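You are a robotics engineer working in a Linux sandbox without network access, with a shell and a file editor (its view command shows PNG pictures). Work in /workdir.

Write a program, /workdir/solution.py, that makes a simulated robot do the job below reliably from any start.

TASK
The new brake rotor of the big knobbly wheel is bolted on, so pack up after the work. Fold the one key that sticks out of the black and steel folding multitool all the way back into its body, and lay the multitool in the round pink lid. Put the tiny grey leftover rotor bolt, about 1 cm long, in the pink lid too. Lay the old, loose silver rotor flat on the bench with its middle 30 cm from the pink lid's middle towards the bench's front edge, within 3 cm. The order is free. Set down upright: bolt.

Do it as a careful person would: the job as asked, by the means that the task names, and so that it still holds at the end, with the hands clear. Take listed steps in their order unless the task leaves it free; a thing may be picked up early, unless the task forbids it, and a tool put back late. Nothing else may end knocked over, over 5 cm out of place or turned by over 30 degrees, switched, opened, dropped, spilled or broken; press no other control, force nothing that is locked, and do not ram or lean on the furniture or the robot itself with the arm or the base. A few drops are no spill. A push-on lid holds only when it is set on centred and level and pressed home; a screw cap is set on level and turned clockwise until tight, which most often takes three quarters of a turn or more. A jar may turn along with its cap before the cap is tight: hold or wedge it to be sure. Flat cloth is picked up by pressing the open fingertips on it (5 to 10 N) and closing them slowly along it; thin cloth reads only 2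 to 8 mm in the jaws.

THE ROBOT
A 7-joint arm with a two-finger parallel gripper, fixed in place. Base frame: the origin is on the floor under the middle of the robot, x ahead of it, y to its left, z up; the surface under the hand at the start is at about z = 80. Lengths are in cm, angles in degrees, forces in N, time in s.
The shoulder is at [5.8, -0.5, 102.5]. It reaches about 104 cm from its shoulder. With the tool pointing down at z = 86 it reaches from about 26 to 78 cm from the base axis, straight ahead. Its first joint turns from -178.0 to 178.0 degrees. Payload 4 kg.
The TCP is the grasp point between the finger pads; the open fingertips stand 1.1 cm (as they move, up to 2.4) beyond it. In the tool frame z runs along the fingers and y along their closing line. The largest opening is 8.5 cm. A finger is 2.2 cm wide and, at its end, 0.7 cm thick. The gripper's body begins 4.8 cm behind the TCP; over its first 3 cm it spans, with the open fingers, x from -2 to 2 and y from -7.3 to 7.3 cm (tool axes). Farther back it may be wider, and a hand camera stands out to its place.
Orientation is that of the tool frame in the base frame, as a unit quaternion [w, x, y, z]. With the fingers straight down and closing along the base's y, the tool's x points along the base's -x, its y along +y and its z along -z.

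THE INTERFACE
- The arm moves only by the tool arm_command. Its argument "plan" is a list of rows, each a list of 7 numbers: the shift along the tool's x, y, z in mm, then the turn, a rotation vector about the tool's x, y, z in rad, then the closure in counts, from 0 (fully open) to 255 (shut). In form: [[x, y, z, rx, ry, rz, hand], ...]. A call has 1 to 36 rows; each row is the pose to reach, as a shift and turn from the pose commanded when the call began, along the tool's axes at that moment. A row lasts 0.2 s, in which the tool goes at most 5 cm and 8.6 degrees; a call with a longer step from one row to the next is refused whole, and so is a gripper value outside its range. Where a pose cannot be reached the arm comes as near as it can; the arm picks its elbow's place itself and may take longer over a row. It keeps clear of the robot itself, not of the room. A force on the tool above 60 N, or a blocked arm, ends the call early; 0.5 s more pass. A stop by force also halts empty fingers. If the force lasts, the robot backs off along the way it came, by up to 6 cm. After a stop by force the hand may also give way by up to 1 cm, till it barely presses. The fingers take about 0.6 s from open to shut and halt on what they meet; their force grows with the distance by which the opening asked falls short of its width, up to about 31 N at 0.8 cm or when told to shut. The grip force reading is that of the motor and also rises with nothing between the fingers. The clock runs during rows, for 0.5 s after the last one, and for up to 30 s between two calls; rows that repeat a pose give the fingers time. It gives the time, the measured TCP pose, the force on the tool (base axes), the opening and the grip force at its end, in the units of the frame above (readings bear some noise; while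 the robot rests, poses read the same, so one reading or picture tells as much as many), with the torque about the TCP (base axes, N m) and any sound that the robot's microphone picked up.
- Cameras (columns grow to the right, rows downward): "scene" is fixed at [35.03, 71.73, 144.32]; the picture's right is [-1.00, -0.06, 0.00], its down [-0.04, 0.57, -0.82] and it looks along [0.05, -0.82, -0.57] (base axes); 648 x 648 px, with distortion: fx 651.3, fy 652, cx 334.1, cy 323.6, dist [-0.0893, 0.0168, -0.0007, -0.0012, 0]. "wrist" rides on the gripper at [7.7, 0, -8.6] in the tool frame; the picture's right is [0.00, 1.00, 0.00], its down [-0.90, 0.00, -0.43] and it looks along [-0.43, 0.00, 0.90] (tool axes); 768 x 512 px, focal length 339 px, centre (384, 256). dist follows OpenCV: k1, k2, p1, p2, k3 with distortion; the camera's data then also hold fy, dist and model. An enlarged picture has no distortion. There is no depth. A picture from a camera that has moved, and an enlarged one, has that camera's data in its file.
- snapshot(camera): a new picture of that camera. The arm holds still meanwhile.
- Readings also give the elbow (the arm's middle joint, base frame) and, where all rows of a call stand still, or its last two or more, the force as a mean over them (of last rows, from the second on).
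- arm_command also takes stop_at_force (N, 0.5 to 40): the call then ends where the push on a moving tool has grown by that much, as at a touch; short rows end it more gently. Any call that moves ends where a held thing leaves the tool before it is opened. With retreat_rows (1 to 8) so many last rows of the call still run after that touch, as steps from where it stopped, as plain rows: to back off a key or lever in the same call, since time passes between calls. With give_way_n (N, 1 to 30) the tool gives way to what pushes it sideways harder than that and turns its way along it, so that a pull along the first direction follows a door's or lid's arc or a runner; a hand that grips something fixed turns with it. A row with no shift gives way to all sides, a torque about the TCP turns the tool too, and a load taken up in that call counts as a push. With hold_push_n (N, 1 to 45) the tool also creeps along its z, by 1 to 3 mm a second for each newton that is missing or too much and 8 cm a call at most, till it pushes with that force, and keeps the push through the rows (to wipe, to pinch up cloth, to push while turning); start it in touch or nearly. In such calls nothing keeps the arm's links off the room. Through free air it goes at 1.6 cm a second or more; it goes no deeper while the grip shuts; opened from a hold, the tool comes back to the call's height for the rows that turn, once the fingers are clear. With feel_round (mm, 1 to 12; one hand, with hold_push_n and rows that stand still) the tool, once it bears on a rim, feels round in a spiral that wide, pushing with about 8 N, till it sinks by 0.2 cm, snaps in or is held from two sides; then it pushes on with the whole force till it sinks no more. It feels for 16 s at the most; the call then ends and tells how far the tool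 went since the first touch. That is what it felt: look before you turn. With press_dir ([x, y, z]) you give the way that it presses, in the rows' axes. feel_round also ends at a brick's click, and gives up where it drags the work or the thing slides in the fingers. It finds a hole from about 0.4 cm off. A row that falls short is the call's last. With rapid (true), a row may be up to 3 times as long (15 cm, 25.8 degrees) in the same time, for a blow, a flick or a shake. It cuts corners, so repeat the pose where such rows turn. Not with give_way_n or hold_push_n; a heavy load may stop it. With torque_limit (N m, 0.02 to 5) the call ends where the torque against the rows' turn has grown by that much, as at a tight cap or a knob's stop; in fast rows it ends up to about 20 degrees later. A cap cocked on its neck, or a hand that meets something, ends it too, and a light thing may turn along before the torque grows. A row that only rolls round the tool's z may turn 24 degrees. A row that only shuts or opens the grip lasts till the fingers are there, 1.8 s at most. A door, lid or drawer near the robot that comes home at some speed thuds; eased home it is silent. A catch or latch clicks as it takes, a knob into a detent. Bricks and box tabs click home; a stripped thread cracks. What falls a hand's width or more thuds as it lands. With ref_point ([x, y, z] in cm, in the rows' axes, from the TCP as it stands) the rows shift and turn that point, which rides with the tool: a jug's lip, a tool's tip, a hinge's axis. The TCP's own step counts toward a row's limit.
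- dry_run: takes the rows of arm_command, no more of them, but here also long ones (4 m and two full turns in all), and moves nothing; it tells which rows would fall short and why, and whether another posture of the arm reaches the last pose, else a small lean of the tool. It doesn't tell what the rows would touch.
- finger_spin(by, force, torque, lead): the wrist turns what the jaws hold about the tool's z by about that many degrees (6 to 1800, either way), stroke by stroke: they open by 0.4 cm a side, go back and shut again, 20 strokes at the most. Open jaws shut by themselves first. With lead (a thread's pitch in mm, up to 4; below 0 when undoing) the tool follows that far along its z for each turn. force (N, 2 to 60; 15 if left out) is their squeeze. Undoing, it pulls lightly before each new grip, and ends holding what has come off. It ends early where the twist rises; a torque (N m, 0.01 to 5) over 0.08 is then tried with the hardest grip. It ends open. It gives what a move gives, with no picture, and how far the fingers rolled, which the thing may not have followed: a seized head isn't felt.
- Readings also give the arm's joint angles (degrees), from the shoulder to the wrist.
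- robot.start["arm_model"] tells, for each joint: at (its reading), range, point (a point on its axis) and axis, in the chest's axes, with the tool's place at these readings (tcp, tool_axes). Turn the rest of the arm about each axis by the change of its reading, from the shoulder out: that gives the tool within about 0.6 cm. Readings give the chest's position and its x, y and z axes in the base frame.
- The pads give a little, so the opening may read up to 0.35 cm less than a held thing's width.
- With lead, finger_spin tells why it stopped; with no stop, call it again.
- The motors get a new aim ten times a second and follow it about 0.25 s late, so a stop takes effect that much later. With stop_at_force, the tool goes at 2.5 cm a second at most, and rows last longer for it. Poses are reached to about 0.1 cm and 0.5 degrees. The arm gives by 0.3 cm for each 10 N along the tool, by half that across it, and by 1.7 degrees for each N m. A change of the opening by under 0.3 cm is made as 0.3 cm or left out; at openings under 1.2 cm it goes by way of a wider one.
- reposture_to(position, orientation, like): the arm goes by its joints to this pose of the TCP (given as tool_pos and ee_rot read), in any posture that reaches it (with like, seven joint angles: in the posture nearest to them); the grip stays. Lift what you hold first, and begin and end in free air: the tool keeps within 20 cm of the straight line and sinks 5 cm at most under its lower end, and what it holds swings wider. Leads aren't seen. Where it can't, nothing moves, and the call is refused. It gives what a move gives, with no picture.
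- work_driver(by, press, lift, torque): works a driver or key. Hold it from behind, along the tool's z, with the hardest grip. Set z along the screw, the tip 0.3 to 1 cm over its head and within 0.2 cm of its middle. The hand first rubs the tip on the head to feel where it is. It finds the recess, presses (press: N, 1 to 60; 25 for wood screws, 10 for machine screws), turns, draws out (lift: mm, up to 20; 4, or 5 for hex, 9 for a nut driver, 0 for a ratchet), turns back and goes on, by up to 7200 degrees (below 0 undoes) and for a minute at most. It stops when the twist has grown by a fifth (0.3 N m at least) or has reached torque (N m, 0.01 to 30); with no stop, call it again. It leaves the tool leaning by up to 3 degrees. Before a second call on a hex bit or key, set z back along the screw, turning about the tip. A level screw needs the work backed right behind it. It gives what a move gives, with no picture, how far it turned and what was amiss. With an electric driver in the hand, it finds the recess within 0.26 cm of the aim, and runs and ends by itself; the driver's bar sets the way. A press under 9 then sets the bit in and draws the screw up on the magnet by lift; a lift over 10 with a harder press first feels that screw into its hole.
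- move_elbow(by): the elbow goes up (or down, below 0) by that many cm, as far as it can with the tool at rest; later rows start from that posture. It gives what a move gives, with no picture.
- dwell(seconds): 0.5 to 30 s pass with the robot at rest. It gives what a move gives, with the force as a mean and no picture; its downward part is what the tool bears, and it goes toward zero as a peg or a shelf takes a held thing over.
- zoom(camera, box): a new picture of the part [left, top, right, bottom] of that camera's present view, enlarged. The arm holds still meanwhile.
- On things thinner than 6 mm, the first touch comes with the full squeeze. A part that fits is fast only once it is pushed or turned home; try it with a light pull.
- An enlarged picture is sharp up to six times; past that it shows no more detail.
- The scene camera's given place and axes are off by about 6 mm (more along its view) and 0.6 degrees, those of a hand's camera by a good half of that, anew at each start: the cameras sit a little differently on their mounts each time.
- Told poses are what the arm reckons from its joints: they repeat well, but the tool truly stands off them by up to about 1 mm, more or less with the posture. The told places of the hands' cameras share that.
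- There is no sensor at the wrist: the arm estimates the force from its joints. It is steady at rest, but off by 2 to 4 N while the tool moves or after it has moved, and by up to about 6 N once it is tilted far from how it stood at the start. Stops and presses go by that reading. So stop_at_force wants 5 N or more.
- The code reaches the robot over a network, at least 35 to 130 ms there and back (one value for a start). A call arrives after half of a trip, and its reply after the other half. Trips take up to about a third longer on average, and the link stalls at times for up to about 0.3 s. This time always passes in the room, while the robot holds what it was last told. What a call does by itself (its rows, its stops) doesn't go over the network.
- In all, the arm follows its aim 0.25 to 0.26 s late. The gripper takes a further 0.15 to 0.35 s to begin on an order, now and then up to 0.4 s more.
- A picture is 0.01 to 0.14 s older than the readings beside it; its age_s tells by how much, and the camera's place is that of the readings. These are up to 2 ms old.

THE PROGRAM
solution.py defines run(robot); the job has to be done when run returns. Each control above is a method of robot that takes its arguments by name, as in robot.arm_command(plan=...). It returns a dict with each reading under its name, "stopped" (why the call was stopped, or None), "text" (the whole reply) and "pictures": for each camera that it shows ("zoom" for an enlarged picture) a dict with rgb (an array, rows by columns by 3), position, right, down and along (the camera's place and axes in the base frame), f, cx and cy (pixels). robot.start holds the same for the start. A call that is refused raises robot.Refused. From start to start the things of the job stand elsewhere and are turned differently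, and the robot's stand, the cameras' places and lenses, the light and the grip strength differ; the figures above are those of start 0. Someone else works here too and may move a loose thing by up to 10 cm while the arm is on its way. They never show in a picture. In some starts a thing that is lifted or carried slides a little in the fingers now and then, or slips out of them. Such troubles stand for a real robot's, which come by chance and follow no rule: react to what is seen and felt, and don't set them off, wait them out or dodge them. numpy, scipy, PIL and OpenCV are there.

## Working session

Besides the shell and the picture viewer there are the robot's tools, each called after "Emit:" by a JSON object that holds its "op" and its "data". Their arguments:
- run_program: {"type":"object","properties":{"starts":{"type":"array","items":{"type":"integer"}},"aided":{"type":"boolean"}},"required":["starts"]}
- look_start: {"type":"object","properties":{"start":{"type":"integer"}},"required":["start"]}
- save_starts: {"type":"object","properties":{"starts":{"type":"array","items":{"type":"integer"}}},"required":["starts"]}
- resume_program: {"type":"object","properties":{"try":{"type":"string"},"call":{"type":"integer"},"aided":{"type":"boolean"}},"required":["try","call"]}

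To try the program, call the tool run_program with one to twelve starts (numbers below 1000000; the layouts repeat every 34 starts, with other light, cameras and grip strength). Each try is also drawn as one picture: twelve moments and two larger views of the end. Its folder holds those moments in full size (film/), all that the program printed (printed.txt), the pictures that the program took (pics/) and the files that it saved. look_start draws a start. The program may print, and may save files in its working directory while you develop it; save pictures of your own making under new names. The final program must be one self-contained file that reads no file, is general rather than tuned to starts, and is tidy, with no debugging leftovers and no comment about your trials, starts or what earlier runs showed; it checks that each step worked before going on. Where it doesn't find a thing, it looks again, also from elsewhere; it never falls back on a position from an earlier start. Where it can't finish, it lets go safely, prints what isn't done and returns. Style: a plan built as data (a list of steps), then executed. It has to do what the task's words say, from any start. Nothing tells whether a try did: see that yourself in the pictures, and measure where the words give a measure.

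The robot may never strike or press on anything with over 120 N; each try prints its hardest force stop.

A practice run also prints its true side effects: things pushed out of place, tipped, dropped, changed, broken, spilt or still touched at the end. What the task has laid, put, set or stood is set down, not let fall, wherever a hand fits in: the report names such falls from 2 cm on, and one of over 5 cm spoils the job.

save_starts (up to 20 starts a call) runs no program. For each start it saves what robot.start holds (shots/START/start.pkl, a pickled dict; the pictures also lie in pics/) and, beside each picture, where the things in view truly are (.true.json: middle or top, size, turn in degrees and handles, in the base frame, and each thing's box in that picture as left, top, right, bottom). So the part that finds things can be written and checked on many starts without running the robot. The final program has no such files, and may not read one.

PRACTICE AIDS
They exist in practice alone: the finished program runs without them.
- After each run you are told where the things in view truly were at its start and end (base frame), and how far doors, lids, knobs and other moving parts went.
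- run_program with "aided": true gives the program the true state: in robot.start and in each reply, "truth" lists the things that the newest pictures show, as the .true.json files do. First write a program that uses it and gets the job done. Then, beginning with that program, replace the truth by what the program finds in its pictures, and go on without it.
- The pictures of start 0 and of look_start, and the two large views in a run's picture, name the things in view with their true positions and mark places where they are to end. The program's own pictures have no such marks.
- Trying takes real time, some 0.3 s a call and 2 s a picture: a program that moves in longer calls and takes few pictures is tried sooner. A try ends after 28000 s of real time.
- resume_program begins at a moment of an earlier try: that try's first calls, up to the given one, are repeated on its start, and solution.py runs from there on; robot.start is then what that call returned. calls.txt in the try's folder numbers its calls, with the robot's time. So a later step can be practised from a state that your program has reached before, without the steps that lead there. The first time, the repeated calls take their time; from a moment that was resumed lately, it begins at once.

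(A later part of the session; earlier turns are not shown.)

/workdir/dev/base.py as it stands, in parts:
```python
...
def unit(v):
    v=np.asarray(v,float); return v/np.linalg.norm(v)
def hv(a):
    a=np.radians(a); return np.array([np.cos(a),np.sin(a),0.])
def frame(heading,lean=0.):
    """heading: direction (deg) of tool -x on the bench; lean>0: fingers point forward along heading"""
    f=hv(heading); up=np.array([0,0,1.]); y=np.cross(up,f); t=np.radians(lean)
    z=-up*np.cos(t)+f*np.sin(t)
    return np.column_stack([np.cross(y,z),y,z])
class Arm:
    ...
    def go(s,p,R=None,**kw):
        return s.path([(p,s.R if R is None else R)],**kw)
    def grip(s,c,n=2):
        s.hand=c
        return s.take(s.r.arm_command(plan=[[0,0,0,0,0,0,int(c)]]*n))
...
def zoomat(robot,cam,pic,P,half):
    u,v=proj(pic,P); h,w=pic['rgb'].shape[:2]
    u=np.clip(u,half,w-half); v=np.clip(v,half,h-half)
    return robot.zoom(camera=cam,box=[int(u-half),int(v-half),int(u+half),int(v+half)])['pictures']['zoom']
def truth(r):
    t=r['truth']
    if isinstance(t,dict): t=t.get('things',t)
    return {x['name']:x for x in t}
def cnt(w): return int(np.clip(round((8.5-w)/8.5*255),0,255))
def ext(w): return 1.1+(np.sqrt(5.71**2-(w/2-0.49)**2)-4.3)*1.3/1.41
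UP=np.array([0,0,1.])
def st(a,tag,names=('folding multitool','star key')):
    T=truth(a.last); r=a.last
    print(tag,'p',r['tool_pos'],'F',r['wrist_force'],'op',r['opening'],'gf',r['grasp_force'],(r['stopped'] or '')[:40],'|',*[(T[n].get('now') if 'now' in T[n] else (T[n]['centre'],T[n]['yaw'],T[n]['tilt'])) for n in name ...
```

Emit:
{"op": "run_program", "data": {"starts": [31], "aided": true}}

```text
start 31: the program ran to its end; ended at 134 s after 95 calls; force stops 0; side effects: none; picture: runs/007_start31/film.png
truly, at the start (base frame, cm): star key middle [28.5, 15.2, 81.4], turned to 152.0 degrees (shut 0.0, open 180.0); folding multitool middle [28.7, 19.7, 80.7], turned -103.0 degrees; pink lid top [73.8, 34.5, 80.2], turned -45.0 degrees; spare bolt middle [51.7, 1.9, 80.5], turned 109.0 degrees; slotted brake rotor middle [31.8, 60.1, 80.1], turned -45.0 degrees; front bench boards top [28.3, 35.4, 80.0], turned -45.0 degrees; five millimetre key middle [29.3, 20.8, 80.7], turned to -0.0 degrees (shut 0.0, open 180.0); cross-head key middle [28.0, 18.0, 80.7], turned to -0.0 degrees (shut 0.0, open 180.0); four millimetre key middle [28.3, 21.4, 80.7], turned to -0.0 degrees (shut 0.0, open 180.0); three millimetre key middle [26.9, 18.1, 80.7], turned to -0.0 degrees (shut 0.0, open 180.0); pink tub lid middle [73.8, 34.5, 80.6], turned -45.0 degrees; pink rag middle [85.9, 5.5, 81.4], its own corners [[75.5, 16.2, 80.3], [91.5, -3.0, 80.3], [94.7, -6.0, 80.6], [89.3, 18.2, 80.5]], 38% lying open
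truly, at the end (base frame, cm): star key middle [28.5, 15.2, 81.4], turned to 152.0 degrees (shut 0.0, open 180.0); folding multitool middle [28.7, 19.7, 80.7], turned -103.0 degrees; pink lid top [73.8, 34.5, 80.2], turned -45.0 degrees; spare bolt middle [51.7, 1.9, 80.5], turned 109.0 degrees; slotted brake rotor middle [32.2, 60.9, 80.1], turned -46.0 degrees; front bench boards top [28.3, 35.4, 80.0], turned -45.0 degrees; four millimetre key middle [28.3, 21.4, 80.7], turned to -0.0 degrees (shut 0.0, open 180.0); five millimetre key middle [29.3, 20.8, 80.7], turned to -0.0 degrees (shut 0.0, open 180.0); three millimetre key middle [26.9, 18.1, 80.7], turned to -0.0 degrees (shut 0.0, open 180.0); cross-head key middle [28.0, 18.0, 80.7], turned to -0.0 degrees (shut 0.0, open 180.0)
truly, parts that move: star key turns from 0 (shut) to 180 (open) degrees: 152 at the start, 152 to 152 on the way, 152 at the end; five millimetre key turns from 0 (shut) to 180 (open) degrees: -0 at the start, -0 to -0 on the way, -0 at the end; cross-head key turns from 0 (shut) to 180 (open) degrees: -0 at the start, -0 to -0 on the way, -0 at the end; four millimetre key turns from 0 (shut) to 180 (open) degrees: -0 at the start, -0 to -0 on the way, -0 at the end; three millimetre key turns from 0 (shut) to 180 (open) degrees: -0 at the start, -0 to -0 on the way, -0 at the end; mountain bike axle turns from 0 (shut) to 360 (open) degrees: -0 at the start, -0 to -0 on the way, -0 at the end; wheel cassette turns from 0 (shut) to 360 (open) degrees: 0 at the start, 0 to 0 on the way, 0 at the end
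0.3, 80.1], -46.0, 0) 
  lift p [29.87, 55.78, 82.6] F [-0.5, -1.0, -0.3] op 5.8 gf 0.2 stopped in row 8: the held thing left th | ([32.0, 60.3, 80.1], -46.0, 0) 
rim 0 touch 2.32 p [29.15, 53.81, 82.36] F [0.4, 0.2, 0.4] op 2.99 gf 0.1 stopped in row 15: the force on the tool | ([32.0, 60.3, 80.1], -46.0, 0) 
  close 2.50 p [29.15, 53.83, 82.39] F [0.1, 0.8, 1.1] op 2.52 gf 0.1  | ([32.0, 60.3, 80.1], -46.0, 0) 
  close 2.00 p [29.16, 53.83, 82.41] F [-0.5, 0.0, 3.0] op 1.91 gf 0.2  | ([32.0, 60.3, 80.1], -46.0, 0) 
  close 1.50 p [29.21, 53.96, 82.57] F [-0.2, -1.0, 5.5] op 1.51 gf 0.2  | ([32.0, 60.3, 80.1], -46.0, 0) 
  close 1.00 p [29.2, 53.95, 82.59] F [-0.3, 0.2, 5.8] op 0.97 gf 0.0  | ([32.0, 60.3, 80.1], -46.0, 0) 
  lift p [29.17, 53.85, 84.88] F [1.5, 0.1, 0.3] op 1.01 gf 0.0  | ([32.0, 60.3, 80.1], -46.0, 0) 
rim 8 touch 2.32 p [29.1, 53.79, 82.36] F [0.0, -0.2, 2.5] op 2.99 gf 0.0 stopped in row 13: the force on the tool | ([32.0, 60.3, 80.1], -46.0, 0) 
  press p [29.11, 53.8, 82.36] F [-0.6, -2.1, 8.3] op 2.99 gf 0.6  | ([32.0, 60.3, 80.1], -46.0, 0) 
  close 2.50 p [29.13, 53.87, 82.4] F [0.3, -1.3, 8.4] op 2.41 gf 0.1  | ([32.0, 60.3, 80.1], -46.0, 0) 
  close 2.00 p [29.1, 53.88, 82.42] F [0.1, -1.3, 7.7] op 1.87 gf 0.9  | ([32.0, 60.3, 80.1], -46.0, 0) 
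  close 1.50 p [29.11, 53.91, 82.59] F [1.2, 0.0, 8.5] op 1.22 gf 1.3  | ([32.0, 60.3, 80.1], -46.0, 0) 
  close 1.00 p [29.18, 54.03, 82.61] F [-0.1, 1.6, 7.6] op 1.01 gf 0.0  | ([32.0, 60.3, 80.1], -46.0, 0) 
  lift p [29.15, 53.83, 84.5] F [0.7, 0.7, -0.2] op 1.01 gf 0.0  | ([32.0, 60.2, 80.1], -46.0, 0) 
rim 20 touch 2.32 p [29.1, 53.64, 82.35] F [-0.5, -0.4, 0.5] op 2.99 gf 0.1 stopped in row 16: the force on the tool | ([32.0, 60.2, 80.1], -46.0, 0) 
  press p [29.22, 54.0, 82.21] F [-0.9, -1.2, 20.5] op 4.07 gf 8.5  | ([32.0, 60.3, 80.1], -46.0, 0) 
  close 2.45 p [29.13, 53.84, 82.43] F [2.1, 2.2, -0.4] op 2.3 gf 0.1 stopped in row 2: the held thing left th | ([31.9, 60.2, 80.1], -46.0, 0) 
  close 1.90 p [29.23, 54.1, 82.58] F [1.9, 2.2, 2.3] op 1.87 gf 0.0 stopped in row 2: the held thing left th | ([32.1, 60.5, 80.1], -46.0, 0) 
  close 1.35 p [29.32, 54.3, 82.56] F [-0.1, -3.2, 20.3] op 1.48 gf 0.9  | ([32.2, 60.9, 80.1], -46.0, 0) 
  close 0.80 p [29.28, 54.26, 82.57] F [-0.2, -2.9, 18.3] op 0.0 gf 3.3  | ([32.3, 61.1, 80.1], -46.0, 0) 
  lift p [29.23, 54.06, 82.91] F [0.0, -0.1, 0.6] op 0.14 gf 0.1 stopped in row 6: the held thing left th | ([32.2, 60.9, 80.1], -46.0, 0)
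```

```bash
cd /workdir && cat runs/007_start31/printed.txt | cut -c1-170 | head -32
```

```text
hub 0 touch 1.43 p [29.94, 55.87, 81.42] F [0.2, 1.6, 0.9] op 7.63 gf 0.5 stopped in row 14: the force on the tool | ([31.8, 60.1, 80.1], -45.0, 0) 
  close 7.27 p [29.9, 55.85, 81.5] F [0.7, 2.0, 1.9] op 7.34 gf 0.5  | ([31.8, 60.1, 80.1], -45.0, 0) 
  close 6.95 p [29.9, 55.87, 81.64] F [0.1, 0.5, 3.9] op 6.98 gf 0.1  | ([31.8, 60.1, 80.1], -45.0, 0) 
  close 6.62 p [29.9, 55.81, 81.9] F [0.1, 0.2, 8.8] op 6.37 gf 3.6  | ([31.8, 60.1, 80.1], -45.0, 0) 
  close 6.30 p [29.89, 55.86, 82.04] F [0.2, -2.0, 10.4] op 5.98 gf 4.2  | ([31.8, 60.1, 80.1], -45.0, 0) 
  lift p [29.95, 55.79, 82.09] F [1.0, 1.2, -1.2] op 7.16 gf 0.4 stopped in row 4: the held thing left th | ([31.8, 60.1, 80.1], -45.0, 0) 
hub 8 touch 1.43 p [29.92, 55.84, 81.45] F [-3.2, -0.1, 0.1] op 7.6 gf 0.1 stopped in row 16: the force on the tool | ([31.8, 60.1, 80.1], -45.0, 0) 
  press p [29.92, 55.89, 81.4] F [-3.1, -1.7, 8.3] op 7.7 gf 3.5  | ([31.8, 60.1, 80.1], -45.0, 0) 
  close 7.20 p [29.89, 55.86, 81.59] F [-2.6, -0.3, 1.7] op 7.13 gf 0.4 stopped in row 2: the held thing left th | ([31.8, 60.1, 80.1], -45.0, 0) 
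  close 6.80 p [29.94, 55.95, 81.77] F [-2.4, -1.6, 9.8] op 6.52 gf 3.4  | ([31.9, 60.2, 80.1], -45.0, 0) 
  close 6.40 p [29.94, 55.95, 81.91] F [-0.8, 1.6, 2.8] op 6.48 gf 0.3 stopped in row 2: the held thing left th | ([31.8, 60.1, 80.1], -45.0, 0) 
  close 6.00 p [29.94, 55.97, 81.95] F [0.1, -0.3, 7.8] op 6.16 gf 1.9  | ([31.8, 60.1, 80.1], -45.0, 0) 
  lift p [29.93, 55.93, 82.0] F [1.0, 0.8, 0.8] op 6.05 gf 0.1 stopped in row 2: the held thing left th | ([31.8, 60.0, 80.1], -46.0, 0) 
hub 20 touch 1.43 p [29.93, 55.78, 81.45] F [0.2, -1.6, 1.4] op 7.63 gf 0.2 stopped in row 15: the force on the tool | ([31.8, 60.0, 80.1], -46.0, 0) 
  press p [29.97, 55.92, 81.46] F [-1.8, -1.9, 17.8] op 7.49 gf 8.5  | ([31.8, 60.0, 80.1], -46.0, 0) 
  close 7.15 p [29.97, 55.89, 81.6] F [-2.1, -4.2, 25.4] op 7.09 gf 15.1  | ([31.8, 60.0, 80.1], -46.0, 0) 
  close 6.70 p [30.0, 55.98, 81.23] F [-0.8, 0.1, 19.2] op 8.03 gf 8.9  | ([31.9, 60.1, 80.1], -46.0, 0) 
  close 6.25 p [29.98, 56.03, 82.0] F [-1.9, -2.0, 21.0] op 6.08 gf 7.1  | ([32.0, 60.3, 80.1], -46.0, 0) 
  close 5.80 p [30.0, 56.0, 82.12] F [-0.5, -0.8, 20.7] op 5.65 gf 7.6  | ([32.0, 60.3, 80.1], -46.0, 0) 
  lift p [29.87, 55.78, 82.6] F [-0.5, -1.0, -0.3] op 5.8 gf 0.2 stopped in row 8: the held thing left th | ([32.0, 60.3, 80.1], -46.0, 0) 
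rim 0 touch 2.32 p [29.15, 53.81, 82.36] F [0.4, 0.2, 0.4] op 2.99 gf 0.1 stopped in row 15: the force on the tool | ([32.0, 60.3, 80.1], -46.0, 0) 
  close 2.50 p [29.15, 53.83, 82.39] F [0.1, 0.8, 1.1] op 2.52 gf 0.1  | ([32.0, 60.3, 80.1], -46.0, 0) 
  close 2.00 p [29.16, 53.83, 82.41] F [-0.5, 0.0, 3.0] op 1.91 gf 0.2  | ([32.0, 60.3, 80.1], -46.0, 0) 
  close 1.50 p [29.21, 53.96, 82.57] F [-0.2, -1.0, 5.5] op 1.51 gf 0.2  | ([32.0, 60.3, 80.1], -46.0, 0) 
  close 1.00 p [29.2, 53.95, 82.59] F [-0.3, 0.2, 5.8] op 0.97 gf 0.0  | ([32.0, 60.3, 80.1], -46.0, 0) 
  lift p [29.17, 53.85, 84.88] F [1.5, 0.1, 0.3] op 1.01 gf 0.0  | ([32.0, 60.3, 80.1], -46.0, 0) 
rim 8 touch 2.32 p [29.1, 53.79, 82.36] F [0.0, -0.2, 2.5] op 2.99 gf 0.0 stopped in row 13: the force on the tool | ([32.0, 60.3, 80.1], -46.0, 0) 
  press p [29.11, 53.8, 82.36] F [-0.6, -2.1, 8.3] op 2.99 gf 0.6  | ([32.0, 60.3, 80.1], -46.0, 0) 
  close 2.50 p [29.13, 53.87, 82.4] F [0.3, -1.3, 8.4] op 2.41 gf 0.1  | ([32.0, 60.3, 80.1], -46.0, 0) 
  close 2.00 p [29.1, 53.88, 82.42] F [0.1, -1.3, 7.7] op 1.87 gf 0.9  | ([32.0, 60.3, 80.1], -46.0, 0) 
  close 1.50 p [29.11, 53.91, 82.59] F [1.2, 0.0, 8.5] op 1.22 gf 1.3  | ([32.0, 60.3, 80.1], -46.0, 0) 
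  close 1.00 p [29.18, 54.03, 82.61] F [-0.1, 1.6, 7.6] op 1.01 gf 0.0  | ([32.0, 60.3, 80.1], -46.0, 0) 
```

```bash
cd /workdir && cat > dev/e6.py <<'E'
def run(robot):
    a=Arm(robot); T=truth(robot.start); sc=robot.start['pictures']['scene']
    B=('slotted brake rotor',)
    lid=np.array(T['pink lid']['top']); goal=lid-30*hv(45); ro0=np.array(T[B[0]]['centre'])
    H=10
    a.go([35,50,95],frame(H))
    for name,w0,push,to in (('hub',3.7,7,goal),('hole',0,5,ro0),('hub',3.7,5,goal)):
        robot.snapshot(camera='scene')
        a.go(a.p)
        ro=np.array(truth(a.last)[B[0]]['centre']); c=ro
        a.hand=cnt(w0); a.go([c[0],c[1],85],frame(H)); a.grip(cnt(w0))
        a.go([c[0],c[1],80+ext(w0)+0.6]); a.go([c[0],c[1],80+ext(w0)-0.5],step=0.05,stop_at_force=5); st(a,f'{name} {push} touch {ext(w0):.2f}',B)
        p0=a.p.copy(); d=to-ro; d[2]=0
        for f in (0.25,0.5,0.75,1):
            q=p0+d*f; q[2]=a.p[2]
            a.go(q,frame(H),step=1.0,hold_push_n=push); st(a,'  drag',B)
        w=robot.snapshot(camera='wrist')
        a.go(a.p+[0,0,4],step=1); st(a,'  lift',B); print(to)
E
cat dev/base.py dev/e6.py > solution.py
```

```text
(no output)
```

Emit:
{"op": "run_program", "data": {"starts": [16], "aided": true}}

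```text
start 16: the program ran to its end; ended at 68 s after 37 calls; force stops 0; side effects: none; picture: runs/008_start16/film.png
truly, at the start (base frame, cm): star key middle [30.9, 22.6, 81.4], turned to 152.0 degrees (shut 0.0, open 180.0); folding multitool middle [32.7, 26.7, 80.7], turned -124.0 degrees; pink lid top [73.8, 34.5, 80.2], turned -45.0 degrees; spare bolt middle [58.1, 1.6, 80.5], turned 60.0 degrees; slotted brake rotor middle [31.8, 60.1, 80.1], turned -45.0 degrees; front bench boards top [28.3, 35.4, 80.0], turned -45.0 degrees; thinnest hex key middle [35.1, 27.7, 80.7], turned to -0.0 degrees (shut 0.0, open 180.0); five millimetre key middle [33.7, 27.5, 80.7], turned to -0.0 degrees (shut 0.0, open 180.0); four millimetre key middle [32.9, 28.4, 80.7], turned to -0.0 degrees (shut 0.0, open 180.0); cross-head key middle [31.5, 25.4, 80.7], turned to -0.0 degrees (shut 0.0, open 180.0); three millimetre key middle [30.5, 25.8, 80.7], turned to -0.0 degrees (shut 0.0, open 180.0)
truly, at the end (base frame, cm): star key middle [30.9, 22.6, 81.4], turned to 152.0 degrees (shut 0.0, open 180.0); folding multitool middle [32.7, 26.7, 80.7], turned -124.0 degrees; pink lid top [73.8, 34.5, 80.2], turned -45.0 degrees; spare bolt middle [58.1, 1.6, 80.5], turned 60.0 degrees; slotted brake rotor middle [49.8, 21.0, 80.1], turned -45.0 degrees; front bench boards top [28.3, 35.4, 80.0], turned -45.0 degrees; five millimetre key middle [33.7, 27.5, 80.7], turned to -0.0 degrees (shut 0.0, open 180.0); cross-head key middle [31.5, 25.4, 80.7], turned to -0.0 degrees (shut 0.0, open 180.0); four millimetre key middle [32.9, 28.4, 80.7], turned to -0.0 degrees (shut 0.0, open 180.0); three millimetre key middle [30.5, 25.8, 80.7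], turned to -0.0 degrees (shut 0.0, open 180.0); pink tub lid middle [73.8, 34.5, 80.6], turned -45.0 degrees; pink rag middle [85.9, 5.4, 81.4], its own corners [[75.5, 16.2, 80.3], [91.5, -3.1, 80.3], [94.7, -6.0, 80.6], [89.3, 18.1, 80.5]], 38% lying open; combination pliers middle [86.1, 28.5, 80.5], turned -128.0 degrees; pliers handle middle [87.1, 27.1, 80.5], turned to 0.0 degrees (shut 0.0, open 32.0); long cap bolt middle [90.8, 27.4, 80.3], turned -122.0 degrees; cable adjuster middle [79.2, 43.8, 80.4], turned 177.0 degrees
truly, parts that move: star key turns from 0 (shut) to 180 (open) degrees: 152 at the start, 152 to 152 on the way, 152 at the end; thinnest hex key turns from 0 (shut) to 180 (open) degrees: -0 at the start, -0 to -0 on the way, -0 at the end; five millimetre key turns from 0 (shut) to 180 (open) degrees: -0 at the start, -0 to -0 on the way, -0 at the end; four millimetre key turns from 0 (shut) to 180 (open) degrees: -0 at the start, -0 to -0 on the way, -0 at the end; cross-head key turns from 0 (shut) to 180 (open) degrees: -0 at the start, -0 to -0 on the way, -0 at the end; three millimetre key turns from 0 (shut) to 180 (open) degrees: -0 at the start, -0 to -0 on the way, -0 at the end; pliers handle turns from 0 (shut) to 32 (open) degrees: 0 at the start, 0 to 0 on the way, 0 at the end
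hub 7 touch 2.25 p [31.81, 60.11, 82.38] F [1.6, -0.5, 2.0] op 3.71 gf 0.0 stopped in row 18: the force on the tool | ([31.8, 60.1, 80.1], -45.0, 0) 
  drag p [36.96, 48.48, 82.32] F [1.5, 0.8, 8.1] op 3.78 gf 0.9  | ([35.1, 54.3, 80.1], -44.0, 0) 
  drag p [42.19, 36.7, 82.36] F [1.8, 2.2, 7.8] op 3.81 gf 2.1  | ([40.2, 43.0, 80.1], -44.0, 0) 
  drag p [47.4, 25.06, 82.36] F [1.4, 0.9, 7.6] op 3.81 gf 2.4  | ([45.4, 31.4, 80.1], -44.0, 0) 
  drag p [52.62, 13.24, 82.36] F [2.2, 1.6, 5.3] op 3.81 gf 1.7  | ([50.5, 19.8, 80.1], -44.0, 0) 
  lift p [52.62, 13.15, 86.16] F [2.0, -0.7, -0.7] op 3.71 gf 0.1  | ([50.5, 19.8, 80.1], -44.0, 0) 
[52.58679656 13.28679656 80.2       ]
hole 5 touch 2.38 p [50.47, 19.85, 82.31] F [0.2, -0.5, 1.6] op 0.0 gf 17.6 stopped in row 15: the force on the tool | ([50.5, 19.8, 80.1], -44.0, 0) 
  drag p [45.95, 29.86, 82.5] F [3.8, -5.0, 6.7] op 0.0 gf 17.1  | ([46.4, 28.8, 80.1], -44.0, 0) 
  drag p [41.07, 40.05, 82.49] F [1.2, -4.8, 4.4] op 0.0 gf 14.1  | ([41.6, 38.7, 80.1], -44.0, 0) 
  drag p [36.36, 50.1, 82.49] F [2.2, -2.1, 4.7] op 0.0 gf 14.1  | ([37.4, 47.6, 80.1], -44.0, 0) 
  drag p [31.84, 60.12, 82.45] F [2.3, -4.5, 6.0] op 0.0 gf 14.1  | ([33.3, 56.7, 80.1], -44.0, 0) 
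  lift p [31.81, 60.17, 86.34] F [2.2, -1.2, 0.2] op 0.0 gf 18.0  | ([33.3, 56.7, 80.1], -44.0, 0) 
[31.8 60.1 80.1]
hub 5 touch 2.25 p [33.29, 56.68, 82.37] F [3.2, -1.9, 2.5] op 3.68 gf 0.0 stopped in row 15: the force on the tool | ([33.3, 56.7, 80.1], -44.0, 0) 
  drag p [38.18, 45.85, 82.39] F [2.8, -0.7, 5.8] op 3.68 gf 0.4  | ([36.6, 50.0, 80.1], -43.0, 0) 
  drag p [42.9, 34.98, 82.41] F [-0.2, 1.8, 5.2] op 3.71 gf 0.2  | ([40.9, 40.3, 80.1], -44.0, 0) 
  drag p [47.77, 24.08, 82.38] F [1.7, 0.2, 4.0] op 3.78 gf 1.2  | ([45.7, 29.7, 80.1], -43.0, 0) 
  drag p [52.56, 13.23, 82.37] F [1.9, 0.9, 3.5] op 3.78 gf 1.0  | ([49.8, 21.0, 80.1], -45.0, 0) 
  lift p [52.51, 13.26, 86.24] F [3.3, -0.9, -0.6] op 3.68 gf 0.0  | ([49.8, 21.0, 80.1], -45.0, 0) 
[52.58679656 13.28679656 80.2       ]
```

```bash
cd /workdir && cat > dev/e7.py <<'E'
def run(robot):
    a=Arm(robot); T=truth(robot.start); sc=robot.start['pictures']['scene']
    B=('slotted brake rotor',)
    lid=np.array(T['pink lid']['top']); goal=lid-30*hv(45); ro0=np.array(T[B[0]]['centre'])
    goal=ro0+(goal-ro0)*0.5
    a.go([35,50,95],frame(10))
    for i,(H,w0,dz,step,push) in enumerate(((-66,0,0,1.0,0),(-66,0,-0.08,1.0,0),(24,0,0,1.0,0),(24,0,-0.08,1.0,0),(-66,0,0,1.0,4),(-66,1.0,0,1.0,0),(-66,0,0.05,1.0,0),(-66,0,0,0.4,0))):
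        to=(goal,ro0)[i%2]
        robot.snapshot(camera='scene'); a.go(a.p)
        ro=np.array(truth(a.last)[B[0]]['centre']); c=ro
        a.hand=cnt(w0); a.go([c[0],c[1],85],frame(H)); a.grip(cnt(w0))
        a.go([c[0],c[1],80+ext(w0)+0.4]); a.go([c[0],c[1],80+ext(w0)-0.5],step=0.05,stop_at_force=5)
        p0=a.p.copy(); d=to-ro; d[2]=0
        s=f'H{H} w{w0} dz{dz} step{step} push{push} z0={p0[2]:.2f}:'
        R=a.R.copy()
        for k,f in enumerate((0.125,0.125,0.25,0.25,0.25)):
            q=a.p+d*f+[0,0,dz*(k==0)]
            a.go(q,R,step=step,**(dict(hold_push_n=push) if push else {}))
            off=a.p-truth(a.last)[B[0]]['centre']
            s+=f" [{off@unit(d):.1f},{np.cross(unit(d),off)[2]:.1f} z{a.p[2]:.2f} Fz{a.last['wrist_force'][2]:.1f} Fh{np.array(a.last['wrist_force'])@unit(d):.1f}]"
        print(s)
        if i==0: zoomat(robot,'scene',sc,a.p-[0,0,2],54)
        a.go(a.p+[0,0,3],step=1)
E
cat dev/base.py dev/e7.py > solution.py
```

```text
(no output)
```

Emit:
{"op": "run_program", "data": {"starts": [16], "aided": true}}

```text
start 16: the program ran to its end; ended at 150 s after 98 calls; force stops 0; side effects: none; picture: runs/009_start16/film.png
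truly, at the start (base frame, cm): star key middle [30.9, 22.6, 81.4], turned to 152.0 degrees (shut 0.0, open 180.0); folding multitool middle [32.7, 26.7, 80.7], turned -124.0 degrees; pink lid top [73.8, 34.5, 80.2], turned -45.0 degrees; spare bolt middle [58.1, 1.6, 80.5], turned 60.0 degrees; slotted brake rotor middle [31.8, 60.1, 80.1], turned -45.0 degrees; front bench boards top [28.3, 35.4, 80.0], turned -45.0 degrees; thinnest hex key middle [35.1, 27.7, 80.7], turned to -0.0 degrees (shut 0.0, open 180.0); five millimetre key middle [33.7, 27.5, 80.7], turned to -0.0 degrees (shut 0.0, open 180.0); four millimetre key middle [32.9, 28.4, 80.7], turned to -0.0 degrees (shut 0.0, open 180.0); cross-head key middle [31.5, 25.4, 80.7], turned to -0.0 degrees (shut 0.0, open 180.0); three millimetre key middle [30.5, 25.8, 80.7], turned to -0.0 degrees (shut 0.0, open 180.0)
truly, at the end (base frame, cm): star key middle [30.9, 22.6, 81.4], turned to 152.0 degrees (shut 0.0, open 180.0); folding multitool middle [32.7, 26.7, 80.7], turned -124.0 degrees; pink lid top [73.8, 34.5, 80.2], turned -45.0 degrees; spare bolt middle [58.1, 1.6, 80.5], turned 60.0 degrees; slotted brake rotor middle [36.4, 50.5, 80.1], turned -43.0 degrees; front bench boards top [28.3, 35.4, 80.0], turned -45.0 degrees; four millimetre key middle [32.9, 28.4, 80.7], turned to -0.0 degrees (shut 0.0, open 180.0); thinnest hex key middle [35.1, 27.7, 80.7], turned to -0.0 degrees (shut 0.0, open 180.0); five millimetre key middle [33.7, 27.5, 80.7], turned to -0.0 degrees (shut 0.0, open 180.0); three millimetre key middle [30.5, 25.8, 80.7], turned to -0.0 degrees (shut 0.0, open 180.0); cross-head key middle [31.5, 25.4, 80.7], turned to -0.0 degrees (shut 0.0, open 180.0); adjustable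 spanner middle [25.4, 101.7, 80.6], turned -116.0 degrees; mountain bike wheel middle [61.0, 68.0, 116.5], turned -43.0 degrees
truly, parts that move: star key turns from 0 (shut) to 180 (open) degrees: 152 at the start, 152 to 152 on the way, 152 at the end; thinnest hex key turns from 0 (shut) to 180 (open) degrees: -0 at the start, -0 to -0 on the way, -0 at the end; five millimetre key turns from 0 (shut) to 180 (open) degrees: -0 at the start, -0 to -0 on the way, -0 at the end; four millimetre key turns from 0 (shut) to 180 (open) degrees: -0 at the start, -0 to -0 on the way, -0 at the end; cross-head key turns from 0 (shut) to 180 (open) degrees: -0 at the start, -0 to -0 on the way, -0 at the end; three millimetre key turns from 0 (shut) to 180 (open) degrees: -0 at the start, -0 to -0 on the way, -0 at the end
H-66 w0 dz0 step1.0 push0 z0=82.30: [1.1,-0.2 z82.49 Fz3.7 Fh-0.5] [3.3,-0.2 z82.49 Fz3.3 Fh-0.2] [3.7,-0.4 z82.49 Fz5.8 Fh0.5] [4.2,-0.3 z82.48 Fz5.8 Fh-0.6] [5.3,-0.4 z82.49 Fz6.8 Fh0.2]
H-66 w0 dz-0.08 step1.0 push0 z0=82.32: [0.6,-0.1 z82.38 Fz3.8 Fh-3.8] [1.1,-0.1 z82.48 Fz7.8 Fh-4.5] [3.4,0.1 z82.48 Fz5.0 Fh-5.7] [3.5,-0.0 z82.48 Fz5.5 Fh-4.4] [4.3,0.0 z82.49 Fz7.0 Fh-3.4]
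H24 w0 dz0 step1.0 push0 z0=82.30: [2.1,0.0 z82.48 Fz4.7 Fh-2.9] [3.5,-0.1 z82.49 Fz3.6 Fh0.2] [4.1,-0.1 z82.48 Fz3.1 Fh0.7] [4.4,-0.1 z82.49 Fz4.4 Fh-0.9] [4.9,-0.3 z82.49 Fz3.7 Fh-0.1]
H24 w0 dz-0.08 step1.0 push0 z0=82.34: [0.8,-0.1 z82.43 Fz3.1 Fh-2.7] [2.1,-0.1 z82.50 Fz6.2 Fh-5.1] [2.2,-0.1 z82.48 Fz6.5 Fh-5.8] [3.1,-0.0 z82.47 Fz5.2 Fh-4.5] [4.0,-0.1 z82.49 Fz5.9 Fh-3.8]
H-66 w0 dz0 step1.0 push4 z0=82.30: [1.8,-0.1 z82.47 Fz6.3 Fh-1.3] [2.2,-0.1 z82.48 Fz6.0 Fh-0.9] [3.0,-0.1 z82.47 Fz3.5 Fh-1.8] [3.7,-0.2 z82.49 Fz2.4 Fh-2.2] [3.8,-0.2 z82.48 Fz2.9 Fh-0.6]
H-66 w1.0 dz0 step1.0 push0 z0=82.36: [2.1,0.0 z82.54 Fz3.4 Fh-3.0] [2.6,-0.0 z82.54 Fz6.2 Fh-2.5] [3.0,0.0 z82.51 Fz7.0 Fh-3.5] [3.4,-0.0 z82.52 Fz3.3 Fh-4.5] [5.0,0.1 z82.51 Fz4.6 Fh-3.4]
H-66 w0 dz0.05 step1.0 push0 z0=82.30: [1.7,-0.1 z82.49 Fz2.7 Fh-0.7] [2.1,-0.1 z82.48 Fz4.7 Fh-0.2] [4.3,-0.1 z82.50 Fz3.0 Fh-1.3] [5.1,-0.1 z82.49 Fz3.9 Fh-0.1] [5.7,-0.2 z82.48 Fz3.5 Fh-1.9]
H-66 w0 dz0 step0.4 push0 z0=82.31: [1.5,-0.0 z82.50 Fz5.3 Fh-4.5] [2.5,-0.0 z82.48 Fz8.0 Fh-3.0] [4.6,0.1 z82.49 Fz5.4 Fh-5.1] [7.0,0.2 z82.48 Fz4.2 Fh-3.3] [10.7,0.2 z82.31 Fz0.7 Fh-1.5]
```

```bash
cd /workdir && cat > dev/e8.py <<'E'
def run(robot):
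    a=Arm(robot); T=truth(robot.start); sc=robot.start['pictures']['scene']
    B=('slotted brake rotor',)
    a.go([35,50,95],frame(10))
    m=hv(-90)
    def rot(): return np.array(truth(a.last)[B[0]]['centre'])
    robot.snapshot(camera='scene'); a.go(a.p)
    # edge pushes from outside
    for i,(H,L,roll,w0) in enumerate(((-90,0,0,0),(-90,-15,0,0),(-90,-30,0,0),(-90,25,0,0),(0,0,0,0),(0,0,15,0),(0,0,-15,0),(0,0,30,0),(0,25,0,0))):
        R=frame(H,L)@Rot.from_rotvec([np.radians(roll),0,0]).as_matrix()
        ro=rot(); tip=ro-m*9.8; tip[2]=80
        p=tip-R[:,2]*2.4
        a.hand=cnt(w0); a.go(p+[0,0,3],R); a.grip(cnt(w0))
        a.go(p+[0,0,0.9]); a.go(p+[0,0,-0.5],step=0.05,stop_at_force=5)
        p0=a.p.copy(); s=f'H{H} L{L} roll{roll} z0={p0[2]-p[2]:.2f}:'
        if i in (0,4): zoomat(robot,'scene',sc,a.p-[0,0,2],54)
        R=a.R.copy()
        for k in range(4):
            a.go(a.p+m*1.0,R,step=0.4)
            s+=f" [{(a.p-p0)@m:.1f} r{(rot()-ro)@m:.1f} z{a.p[2]-p0[2]:.2f} Fz{a.last['wrist_force'][2]:.1f} Fh{np.array(a.last['wrist_force'])@m:.1f}]"
        print(s)
        a.go(a.p+[0,0,3],step=1)
    m=hv(100)
    for i,(H,L,push,w0) in enumerate(((0,0,10,0),(0,0,20,0),(0,20,10,0),(0,0,10,1.0),(-80,20,10,0))):
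        R=frame(H,L)
        ro=rot(); tip=ro+m*7.1; tip[2]=80.2
        p=tip-R[:,2]*2.4
        a.hand=cnt(w0); a.go(p+[0,0,3],R); a.grip(cnt(w0))
        a.go(p+[0,0,0.9]); a.go(p+[0,0,-0.5],step=0.05,stop_at_force=5)
        a.go(a.p+[0,0,-push*0.03],step=0.1)
        p0=a.p.copy(); s=f'H{H} L{L} push{push} z0={p0[2]-p[2]:.2f}:'
        R=a.R.copy()
        for k in range(3):
            a.go(a.p+m*1.0,R,step=0.4)
            s+=f" [{(a.p-p0)@m:.1f} r{(rot()-ro)@m:.1f} z{a.p[2]-p0[2]:.2f} Fz{a.last['wrist_force'][2]:.1f} Fh{np.array(a.last['wrist_force'])@m:.1f}]"
        print(s)
        a.go(a.p+[0,0,3],step=1)
E
cat dev/base.py dev/e8.py > solution.py
```

```text
(no output)
```

Emit:
{"op": "run_program", "data": {"starts": [16], "aided": true}}

```text
start 16: the program ran to its end; ended at 233 s after 135 calls; force stops 0; side effects: none; picture: runs/010_start16/film.png
truly, at the start (base frame, cm): star key middle [30.9, 22.6, 81.4], turned to 152.0 degrees (shut 0.0, open 180.0); folding multitool middle [32.7, 26.7, 80.7], turned -124.0 degrees; pink lid top [73.8, 34.5, 80.2], turned -45.0 degrees; spare bolt middle [58.1, 1.6, 80.5], turned 60.0 degrees; slotted brake rotor middle [31.8, 60.1, 80.1], turned -45.0 degrees; front bench boards top [28.3, 35.4, 80.0], turned -45.0 degrees; thinnest hex key middle [35.1, 27.7, 80.7], turned to -0.0 degrees (shut 0.0, open 180.0); five millimetre key middle [33.7, 27.5, 80.7], turned to -0.0 degrees (shut 0.0, open 180.0); four millimetre key middle [32.9, 28.4, 80.7], turned to -0.0 degrees (shut 0.0, open 180.0); cross-head key middle [31.5, 25.4, 80.7], turned to -0.0 degrees (shut 0.0, open 180.0); three millimetre key middle [30.5, 25.8, 80.7], turned to -0.0 degrees (shut 0.0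, open 180.0)
truly, at the end (base frame, cm): star key middle [30.9, 22.6, 81.4], turned to 152.0 degrees (shut 0.0, open 180.0); folding multitool middle [32.7, 26.7, 80.7], turned -124.0 degrees; pink lid top [73.8, 34.5, 80.2], turned -45.0 degrees; spare bolt middle [58.1, 1.6, 80.5], turned 60.0 degrees; slotted brake rotor middle [30.9, 54.3, 80.1], turned -48.0 degrees; front bench boards top [28.3, 35.4, 80.0], turned -45.0 degrees; four millimetre key middle [32.9, 28.4, 80.7], turned to -0.0 degrees (shut 0.0, open 180.0); five millimetre key middle [33.7, 27.5, 80.7], turned to -0.0 degrees (shut 0.0, open 180.0); three millimetre key middle [30.5, 25.8, 80.7], turned to -0.0 degrees (shut 0.0, open 180.0); cross-head key middle [31.5, 25.4, 80.7], turned to -0.0 degrees (shut 0.0, open 180.0); adjustable spanner middle [25.4, 101.7, 80.6], turned -116.0 degrees
truly, parts that move: star key turns from 0 (shut) to 180 (open) degrees: 152 at the start, 152 to 152 on the way, 152 at the end; thinnest hex key turns from 0 (shut) to 180 (open) degrees: -0 at the start, -0 to -0 on the way, -0 at the end; five millimetre key turns from 0 (shut) to 180 (open) degrees: -0 at the start, -0 to -0 on the way, -0 at the end; four millimetre key turns from 0 (shut) to 180 (open) degrees: -0 at the start, -0 to -0 on the way, -0 at the end; cross-head key turns from 0 (shut) to 180 (open) degrees: -0 at the start, -0 to -0 on the way, -0 at the end; three millimetre key turns from 0 (shut) to 180 (open) degrees: -0 at the start, -0 to -0 on the way, -0 at the end
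H-90 L0 roll0 z0=1.29: [1.0 r0.0 z0.00 Fz0.1 Fh-1.3] [2.1 r0.0 z0.01 Fz0.4 Fh0.2] [3.0 r0.0 z-0.02 Fz0.3 Fh0.5] [3.9 r0.0 z0.04 Fz0.3 Fh0.0]
H-90 L-15 roll0 z0=0.18: [1.0 r0.2 z0.02 Fz0.8 Fh-1.4] [2.0 r1.2 z0.07 Fz1.1 Fh0.9] [3.1 r2.3 z0.00 Fz0.5 Fh-1.0] [4.0 r3.3 z0.01 Fz0.9 Fh0.4]
H-90 L-30 roll0 z0=0.45: [0.9 r0.2 z0.04 Fz1.3 Fh-2.5] [2.0 r1.2 z0.03 Fz2.8 Fh-0.8] [2.9 r2.2 z0.03 Fz0.9 Fh0.3] [3.9 r3.2 z-0.01 Fz1.8 Fh-0.7]
H-90 L25 roll0 z0=0.24: [0.9 r0.0 z0.01 Fz1.3 Fh0.9] [1.9 r0.0 z0.02 Fz2.0 Fh-0.8] [2.8 r0.2 z0.08 Fz3.0 Fh-1.2] [3.8 r0.8 z0.14 Fz3.5 Fh0.2]
H0 L0 roll0 z0=-0.09: [0.9 r0.0 z0.00 Fz-1.8 Fh-1.0] [1.9 r0.3 z0.16 Fz3.4 Fh-1.1] [2.9 r0.8 z0.17 Fz5.6 Fh-0.6] [3.9 r1.4 z0.18 Fz9.2 Fh-1.3]
H0 L0 roll15 z0=0.02: [1.0 r0.0 z-0.03 Fz1.0 Fh1.7] [1.9 r0.1 z0.06 Fz0.2 Fh0.7] [2.9 r0.6 z0.14 Fz1.9 Fh-1.5] [3.9 r1.2 z0.16 Fz3.8 Fh0.7]
H0 L0 roll-15 z0=0.01: [1.0 r0.0 z0.01 Fz1.9 Fh1.1] [1.9 r0.2 z0.18 Fz2.6 Fh-2.5] [2.9 r0.8 z0.17 Fz3.9 Fh-1.3] [3.9 r1.5 z0.18 Fz4.0 Fh-3.1]
H0 L0 roll30 z0=0.96: [1.1 r0.0 z0.03 Fz0.4 Fh0.7] [2.1 r0.0 z0.09 Fz0.2 Fh2.0] [3.1 r0.0 z0.03 Fz-0.3 Fh1.0] [4.1 r0.0 z0.01 Fz-2.2 Fh2.2]
H0 L25 roll0 z0=0.42: [1.0 r0.0 z-0.03 Fz0.2 Fh-0.5] [2.0 r0.7 z-0.02 Fz1.9 Fh-1.6] [3.0 r1.7 z0.00 Fz-0.3 Fh-0.5] [4.1 r2.7 z0.02 Fz-0.1 Fh1.1]
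H0 L0 push10 z0=-0.12: [1.0 r0.6 z0.00 Fz7.9 Fh-3.6] [2.0 r1.3 z-0.01 Fz5.5 Fh-4.4] [2.9 r2.1 z0.00 Fz6.5 Fh-3.7]
H0 L0 push20 z0=-0.14: [0.8 r0.7 z0.02 Fz10.7 Fh-4.2] [1.9 r1.6 z0.02 Fz9.2 Fh-5.1] [2.9 r2.5 z0.02 Fz9.0 Fh-2.8]
H0 L20 push10 z0=0.27: [1.0 r0.8 z-0.01 Fz5.6 Fh-2.0] [2.0 r1.5 z-0.01 Fz4.3 Fh-3.8] [2.9 r2.3 z-0.01 Fz7.3 Fh-3.1]
H0 L0 push10 z0=-0.09: [0.8 r0.3 z0.01 Fz7.1 Fh-4.6] [2.0 r1.0 z0.00 Fz7.0 Fh-2.3] [2.9 r1.6 z0.00 Fz7.0 Fh-3.1]
H-80 L20 push10 z0=0.06: [0.4 r0.0 z-0.01 Fz6.4 Fh-3.8] [0.6 r0.0 z-0.04 Fz4.4 Fh-4.3] [0.7 r0.0 z-0.02 Fz4.3 Fh-4.6]
```

```bash
cd /workdir && cat > dev/e9.py <<'E'
def run(robot):
    a=Arm(robot); T=truth(robot.start); sc=robot.start['pictures']['scene']
    B=('slotted brake rotor',)
    lid=np.array(T['pink lid']['top']); goal=lid-30*hv(45); ro0=np.array(T[B[0]]['centre'])
    goal=ro0+(goal-ro0)*0.6
    a.go([35,50,95],frame(10))
    def rot():
        return np.array(truth(a.last)[B[0]]['centre'])
    def tcp(corner,R,w):
        s=1 if R[2,0]<0 else -1
        return corner-R[:,2]*ext(w)-R[:,0]*1.1*s
    robot.snapshot(camera='scene'); a.go(a.p)
    for i,(H,L,w1) in enumerate(((50,20,5.5),(50,12,5.5),(50,30,5.5),(50,20,5.95))):
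        to=(goal,ro0)[i%2]; R=frame(H,L); ro=rot(); c=ro+R[:,1]*4.8; c[2]=80; w0=7.4
        p=tcp(c,R,w0); a.hand=cnt(w0); a.go(p+[0,0,3],R); a.grip(cnt(w0)); a.go(p+[0,0,0.4],step=1)
        a.go(p+[0,0,-0.5],step=0.05,stop_at_force=6); st(a,f'L{L} touch {a.p[2]-p[2]:.2f}',B)
        a.go(a.p+[0,0,0.2]); 
        a.grip(cnt(6.6)); st(a,'  pre',B); a.grip(cnt(w1)); st(a,'  grip',B)
        w=robot.snapshot(camera='wrist')
        a.go(a.p+[0,0,1.5],step=0.3); st(a,'  lift',B)
        zoomat(robot,'scene',sc,ro,60)
        d=to-ro; d[2]=0
        a.go(a.p+d,step=2); st(a,'  carry',B)
        a.go(a.p+[0,0,-2],step=0.1,stop_at_force=6); st(a,'  down',B)
        a.grip(cnt(w0)); a.go(a.p+[0,0,3]); st(a,'  up',B)
    for i,(H,L,push) in enumerate(((50,20,0),(50,20,5),(-60,-20,0),(-60,-20,5))):
        to=(goal,ro0)[i%2]; R=frame(H,L); ro=rot(); c=ro+hv(H)*(-0.5 if L>0 else 0.5); c[2]=80; w0=0
        p=tcp(c,R,w0); a.hand=cnt(w0); a.go(p+[0,0,3],R); a.grip(cnt(w0)); a.go(p+[0,0,0.4],step=1)
        a.go(p+[0,0,-0.5],step=0.05,stop_at_force=6)
        p0=a.p.copy(); d=to-ro; d[2]=0
        s=f'H{H} L{L} push{push} z0={p0[2]-p[2]:.2f}:'; R=a.R.copy(); o0=a.p-rot()
        for k,f in enumerate((0.125,0.125,0.25,0.25,0.25)):
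            a.go(a.p+d*f,R,step=1.0,**(dict(hold_push_n=push,press_dir=list(R.T@-UP)) if push else {}))
            off=a.p-rot()-o0
            s+=f" [{off@unit(d):.1f},{np.cross(unit(d),off)[2]:.1f} z{a.p[2]-p0[2]:.2f} Fz{a.last['wrist_force'][2]:.1f}]"
        print(s); a.go(a.p+[0,0,3],step=1)
E
cat dev/base.py dev/e9.py > solution.py
```

```text
(no output)
```

Emit:
{"op": "run_program", "data": {"starts": [16], "aided": true}}

```text
start 16: the program ran to its end; ended at 172 s after 99 calls; force stops 0; side effects: none; picture: runs/011_start16/film.png
truly, at the start (base frame, cm): star key middle [30.9, 22.6, 81.4], turned to 152.0 degrees (shut 0.0, open 180.0); folding multitool middle [32.7, 26.7, 80.7], turned -124.0 degrees; pink lid top [73.8, 34.5, 80.2], turned -45.0 degrees; spare bolt middle [58.1, 1.6, 80.5], turned 60.0 degrees; slotted brake rotor middle [31.8, 60.1, 80.1], turned -45.0 degrees; front bench boards top [28.3, 35.4, 80.0], turned -45.0 degrees; thinnest hex key middle [35.1, 27.7, 80.7], turned to -0.0 degrees (shut 0.0, open 180.0); five millimetre key middle [33.7, 27.5, 80.7], turned to -0.0 degrees (shut 0.0, open 180.0); four millimetre key middle [32.9, 28.4, 80.7], turned to -0.0 degrees (shut 0.0, open 180.0); cross-head key middle [31.5, 25.4, 80.7], turned to -0.0 degrees (shut 0.0, open 180.0); three millimetre key middle [30.5, 25.8, 80.7], turned to -0.0 degrees (shut 0.0, open 180.0)
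truly, at the end (base frame, cm): star key middle [30.9, 22.6, 81.4], turned to 152.0 degrees (shut 0.0, open 180.0); folding multitool middle [32.7, 26.7, 80.7], turned -124.0 degrees; pink lid top [73.8, 34.5, 80.2], turned -45.0 degrees; spare bolt middle [58.1, 1.6, 80.5], turned 60.0 degrees; slotted brake rotor middle [33.3, 56.7, 80.1], turned -44.0 degrees; front bench boards top [28.3, 35.4, 80.0], turned -45.0 degrees; four millimetre key middle [32.9, 28.4, 80.7], turned to -0.0 degrees (shut 0.0, open 180.0); thinnest hex key middle [35.1, 27.7, 80.7], turned to -0.0 degrees (shut 0.0, open 180.0); five millimetre key middle [33.7, 27.5, 80.7], turned to -0.0 degrees (shut 0.0, open 180.0); three millimetre key middle [30.5, 25.8, 80.7], turned to -0.0 degrees (shut 0.0, open 180.0); cross-head key middle [31.5, 25.4, 80.7], turned to -0.0 degrees (shut 0.0, open 180.0); adjustable spanner middle [25.4, 101.7, 80.6], turned -116.0 degrees; mountain bike wheel middle [61.0, 68.0, 116.5], turned -43.0 degrees
truly, parts that move: star key turns from 0 (shut) to 180 (open) degrees: 152 at the start, 152 to 152 on the way, 152 at the end; thinnest hex key turns from 0 (shut) to 180 (open) degrees: -0 at the start, -0 to -0 on the way, -0 at the end; five millimetre key turns from 0 (shut) to 180 (open) degrees: -0 at the start, -0 to -0 on the way, -0 at the end; four millimetre key turns from 0 (shut) to 180 (open) degrees: -0 at the start, -0 to -0 on the way, -0 at the end; cross-head key turns from 0 (shut) to 180 (open) degrees: -0 at the start, -0 to -0 on the way, -0 at the end; three millimetre key turns from 0 (shut) to 180 (open) degrees: -0 at the start, -0 to -0 on the way, -0 at the end; pliers handle turns from 0 (shut) to 32 (open) degrees: 0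 at the start, 0 to 0 on the way, 0 at the end
 op 6.34 gf 23.1  | ([32.9, 58.6, 81.4], -42.0, 0) 
  carry p [28.72, 63.7, 83.15] F [1.1, -1.2, -1.2] op 6.34 gf 23.3  | ([31.9, 60.0, 81.3], -42.0, 0) 
  down p [28.7, 63.79, 81.92] F [-0.6, -0.8, 0.6] op 6.34 gf 23.7 stopped in row 18: the force on the tool | ([31.9, 60.1, 80.1], -42.0, 0) 
  up p [28.7, 63.71, 84.98] F [0.5, -0.1, 1.1] op 7.39 gf 0.1  | ([31.9, 60.0, 80.1], -42.0, 0) 
L30 touch -0.11 p [28.36, 63.34, 81.73] F [-1.7, -2.9, 6.7] op 7.49 gf 1.3  | ([31.9, 60.0, 80.1], -42.0, 0) 
  pre p [28.31, 63.37, 81.95] F [-2.4, -1.1, 5.7] op 6.69 gf 0.5  | ([31.8, 60.1, 80.1], -42.0, 0) 
  grip p [28.33, 63.34, 82.05] F [-1.2, -2.5, 8.0] op 6.34 gf 22.3  | ([31.9, 60.0, 80.1], -42.0, 0) 
  lift p [28.41, 63.29, 83.05] F [-1.5, 0.1, -0.9] op 6.34 gf 23.0  | ([32.0, 60.0, 81.1], -42.0, 0) 
  carry p [40.67, 35.27, 83.24] F [-1.1, -0.7, -0.3] op 6.34 gf 22.7  | ([44.2, 31.9, 81.3], -43.0, 0) 
  down p [40.68, 35.24, 82.12] F [0.1, 0.3, 2.3] op 6.34 gf 23.0 stopped in row 13: the force on the tool | ([44.3, 31.9, 80.1], -42.0, 0) 
  up p [40.68, 35.28, 85.08] F [-2.1, 0.6, 1.0] op 7.42 gf 0.0  | ([44.3, 31.9, 80.1], -42.0, 0) 
L20 touch -0.06 p [41.0, 35.35, 81.72] F [0.2, -1.8, 2.5] op 7.42 gf 0.3 stopped in row 14: the force on the tool | ([44.3, 31.9, 80.1], -42.0, 0) 
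  pre p [40.98, 35.37, 81.96] F [0.1, -1.4, 0.8] op 6.66 gf 0.6  | ([44.3, 31.9, 80.1], -42.0, 0) 
  grip p [40.98, 35.43, 82.05] F [-1.2, -0.8, 1.8] op 6.34 gf 17.7  | ([44.4, 31.9, 80.1], -42.0, 0) 
  lift p [41.05, 35.38, 83.47] F [-0.9, 1.1, -1.4] op 6.34 gf 17.3  | ([44.4, 31.8, 81.5], -42.0, 0) 
  carry p [28.6, 63.6, 83.27] F [2.1, -1.3, -0.6] op 6.34 gf 18.1  | ([32.0, 60.1, 81.4], -42.0, 0) 
  down p [28.57, 63.64, 82.01] F [1.4, -0.6, 1.8] op 6.34 gf 17.5 stopped in row 19: the force on the tool | ([32.0, 60.1, 80.1], -42.0, 0) 
  up p [28.59, 63.57, 85.01] F [-1.8, 1.0, -0.5] op 7.42 gf 0.1  | ([31.9, 60.1, 80.1], -42.0, 0) 
H50 L20 push0 z0=-0.07: [1.5,-0.0 z0.17 Fz4.1] [2.5,-0.0 z0.19 Fz1.3] [4.8,-0.0 z0.17 Fz5.4] [5.3,0.0 z0.13 Fz3.8] [5.6,0.0 z0.13 Fz5.5]
H50 L20 push5 z0=-0.04: [1.6,-0.4 z-0.02 Fz5.7] [1.7,-0.4 z-0.02 Fz5.4] [2.4,-0.3 z0.18 Fz3.8] [2.6,-0.4 z0.14 Fz5.3] [2.7,-0.4 z0.14 Fz5.5]
H-60 L-20 push0 z0=-0.07: [1.7,-0.1 z0.18 Fz5.6] [2.0,-0.2 z0.18 Fz0.5] [2.7,-0.2 z0.19 Fz4.1] [3.0,-0.2 z0.17 Fz5.9] [3.3,-0.3 z0.21 Fz3.9]
H-60 L-20 push5 z0=-0.05: [1.9,-0.2 z0.02 Fz4.7] [2.2,-0.2 z0.11 Fz6.7] [3.3,-0.1 z0.17 Fz1.9] [3.5,-0.2 z0.14 Fz4.7] [3.7,-0.2 z0.14 Fz6.9]
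```

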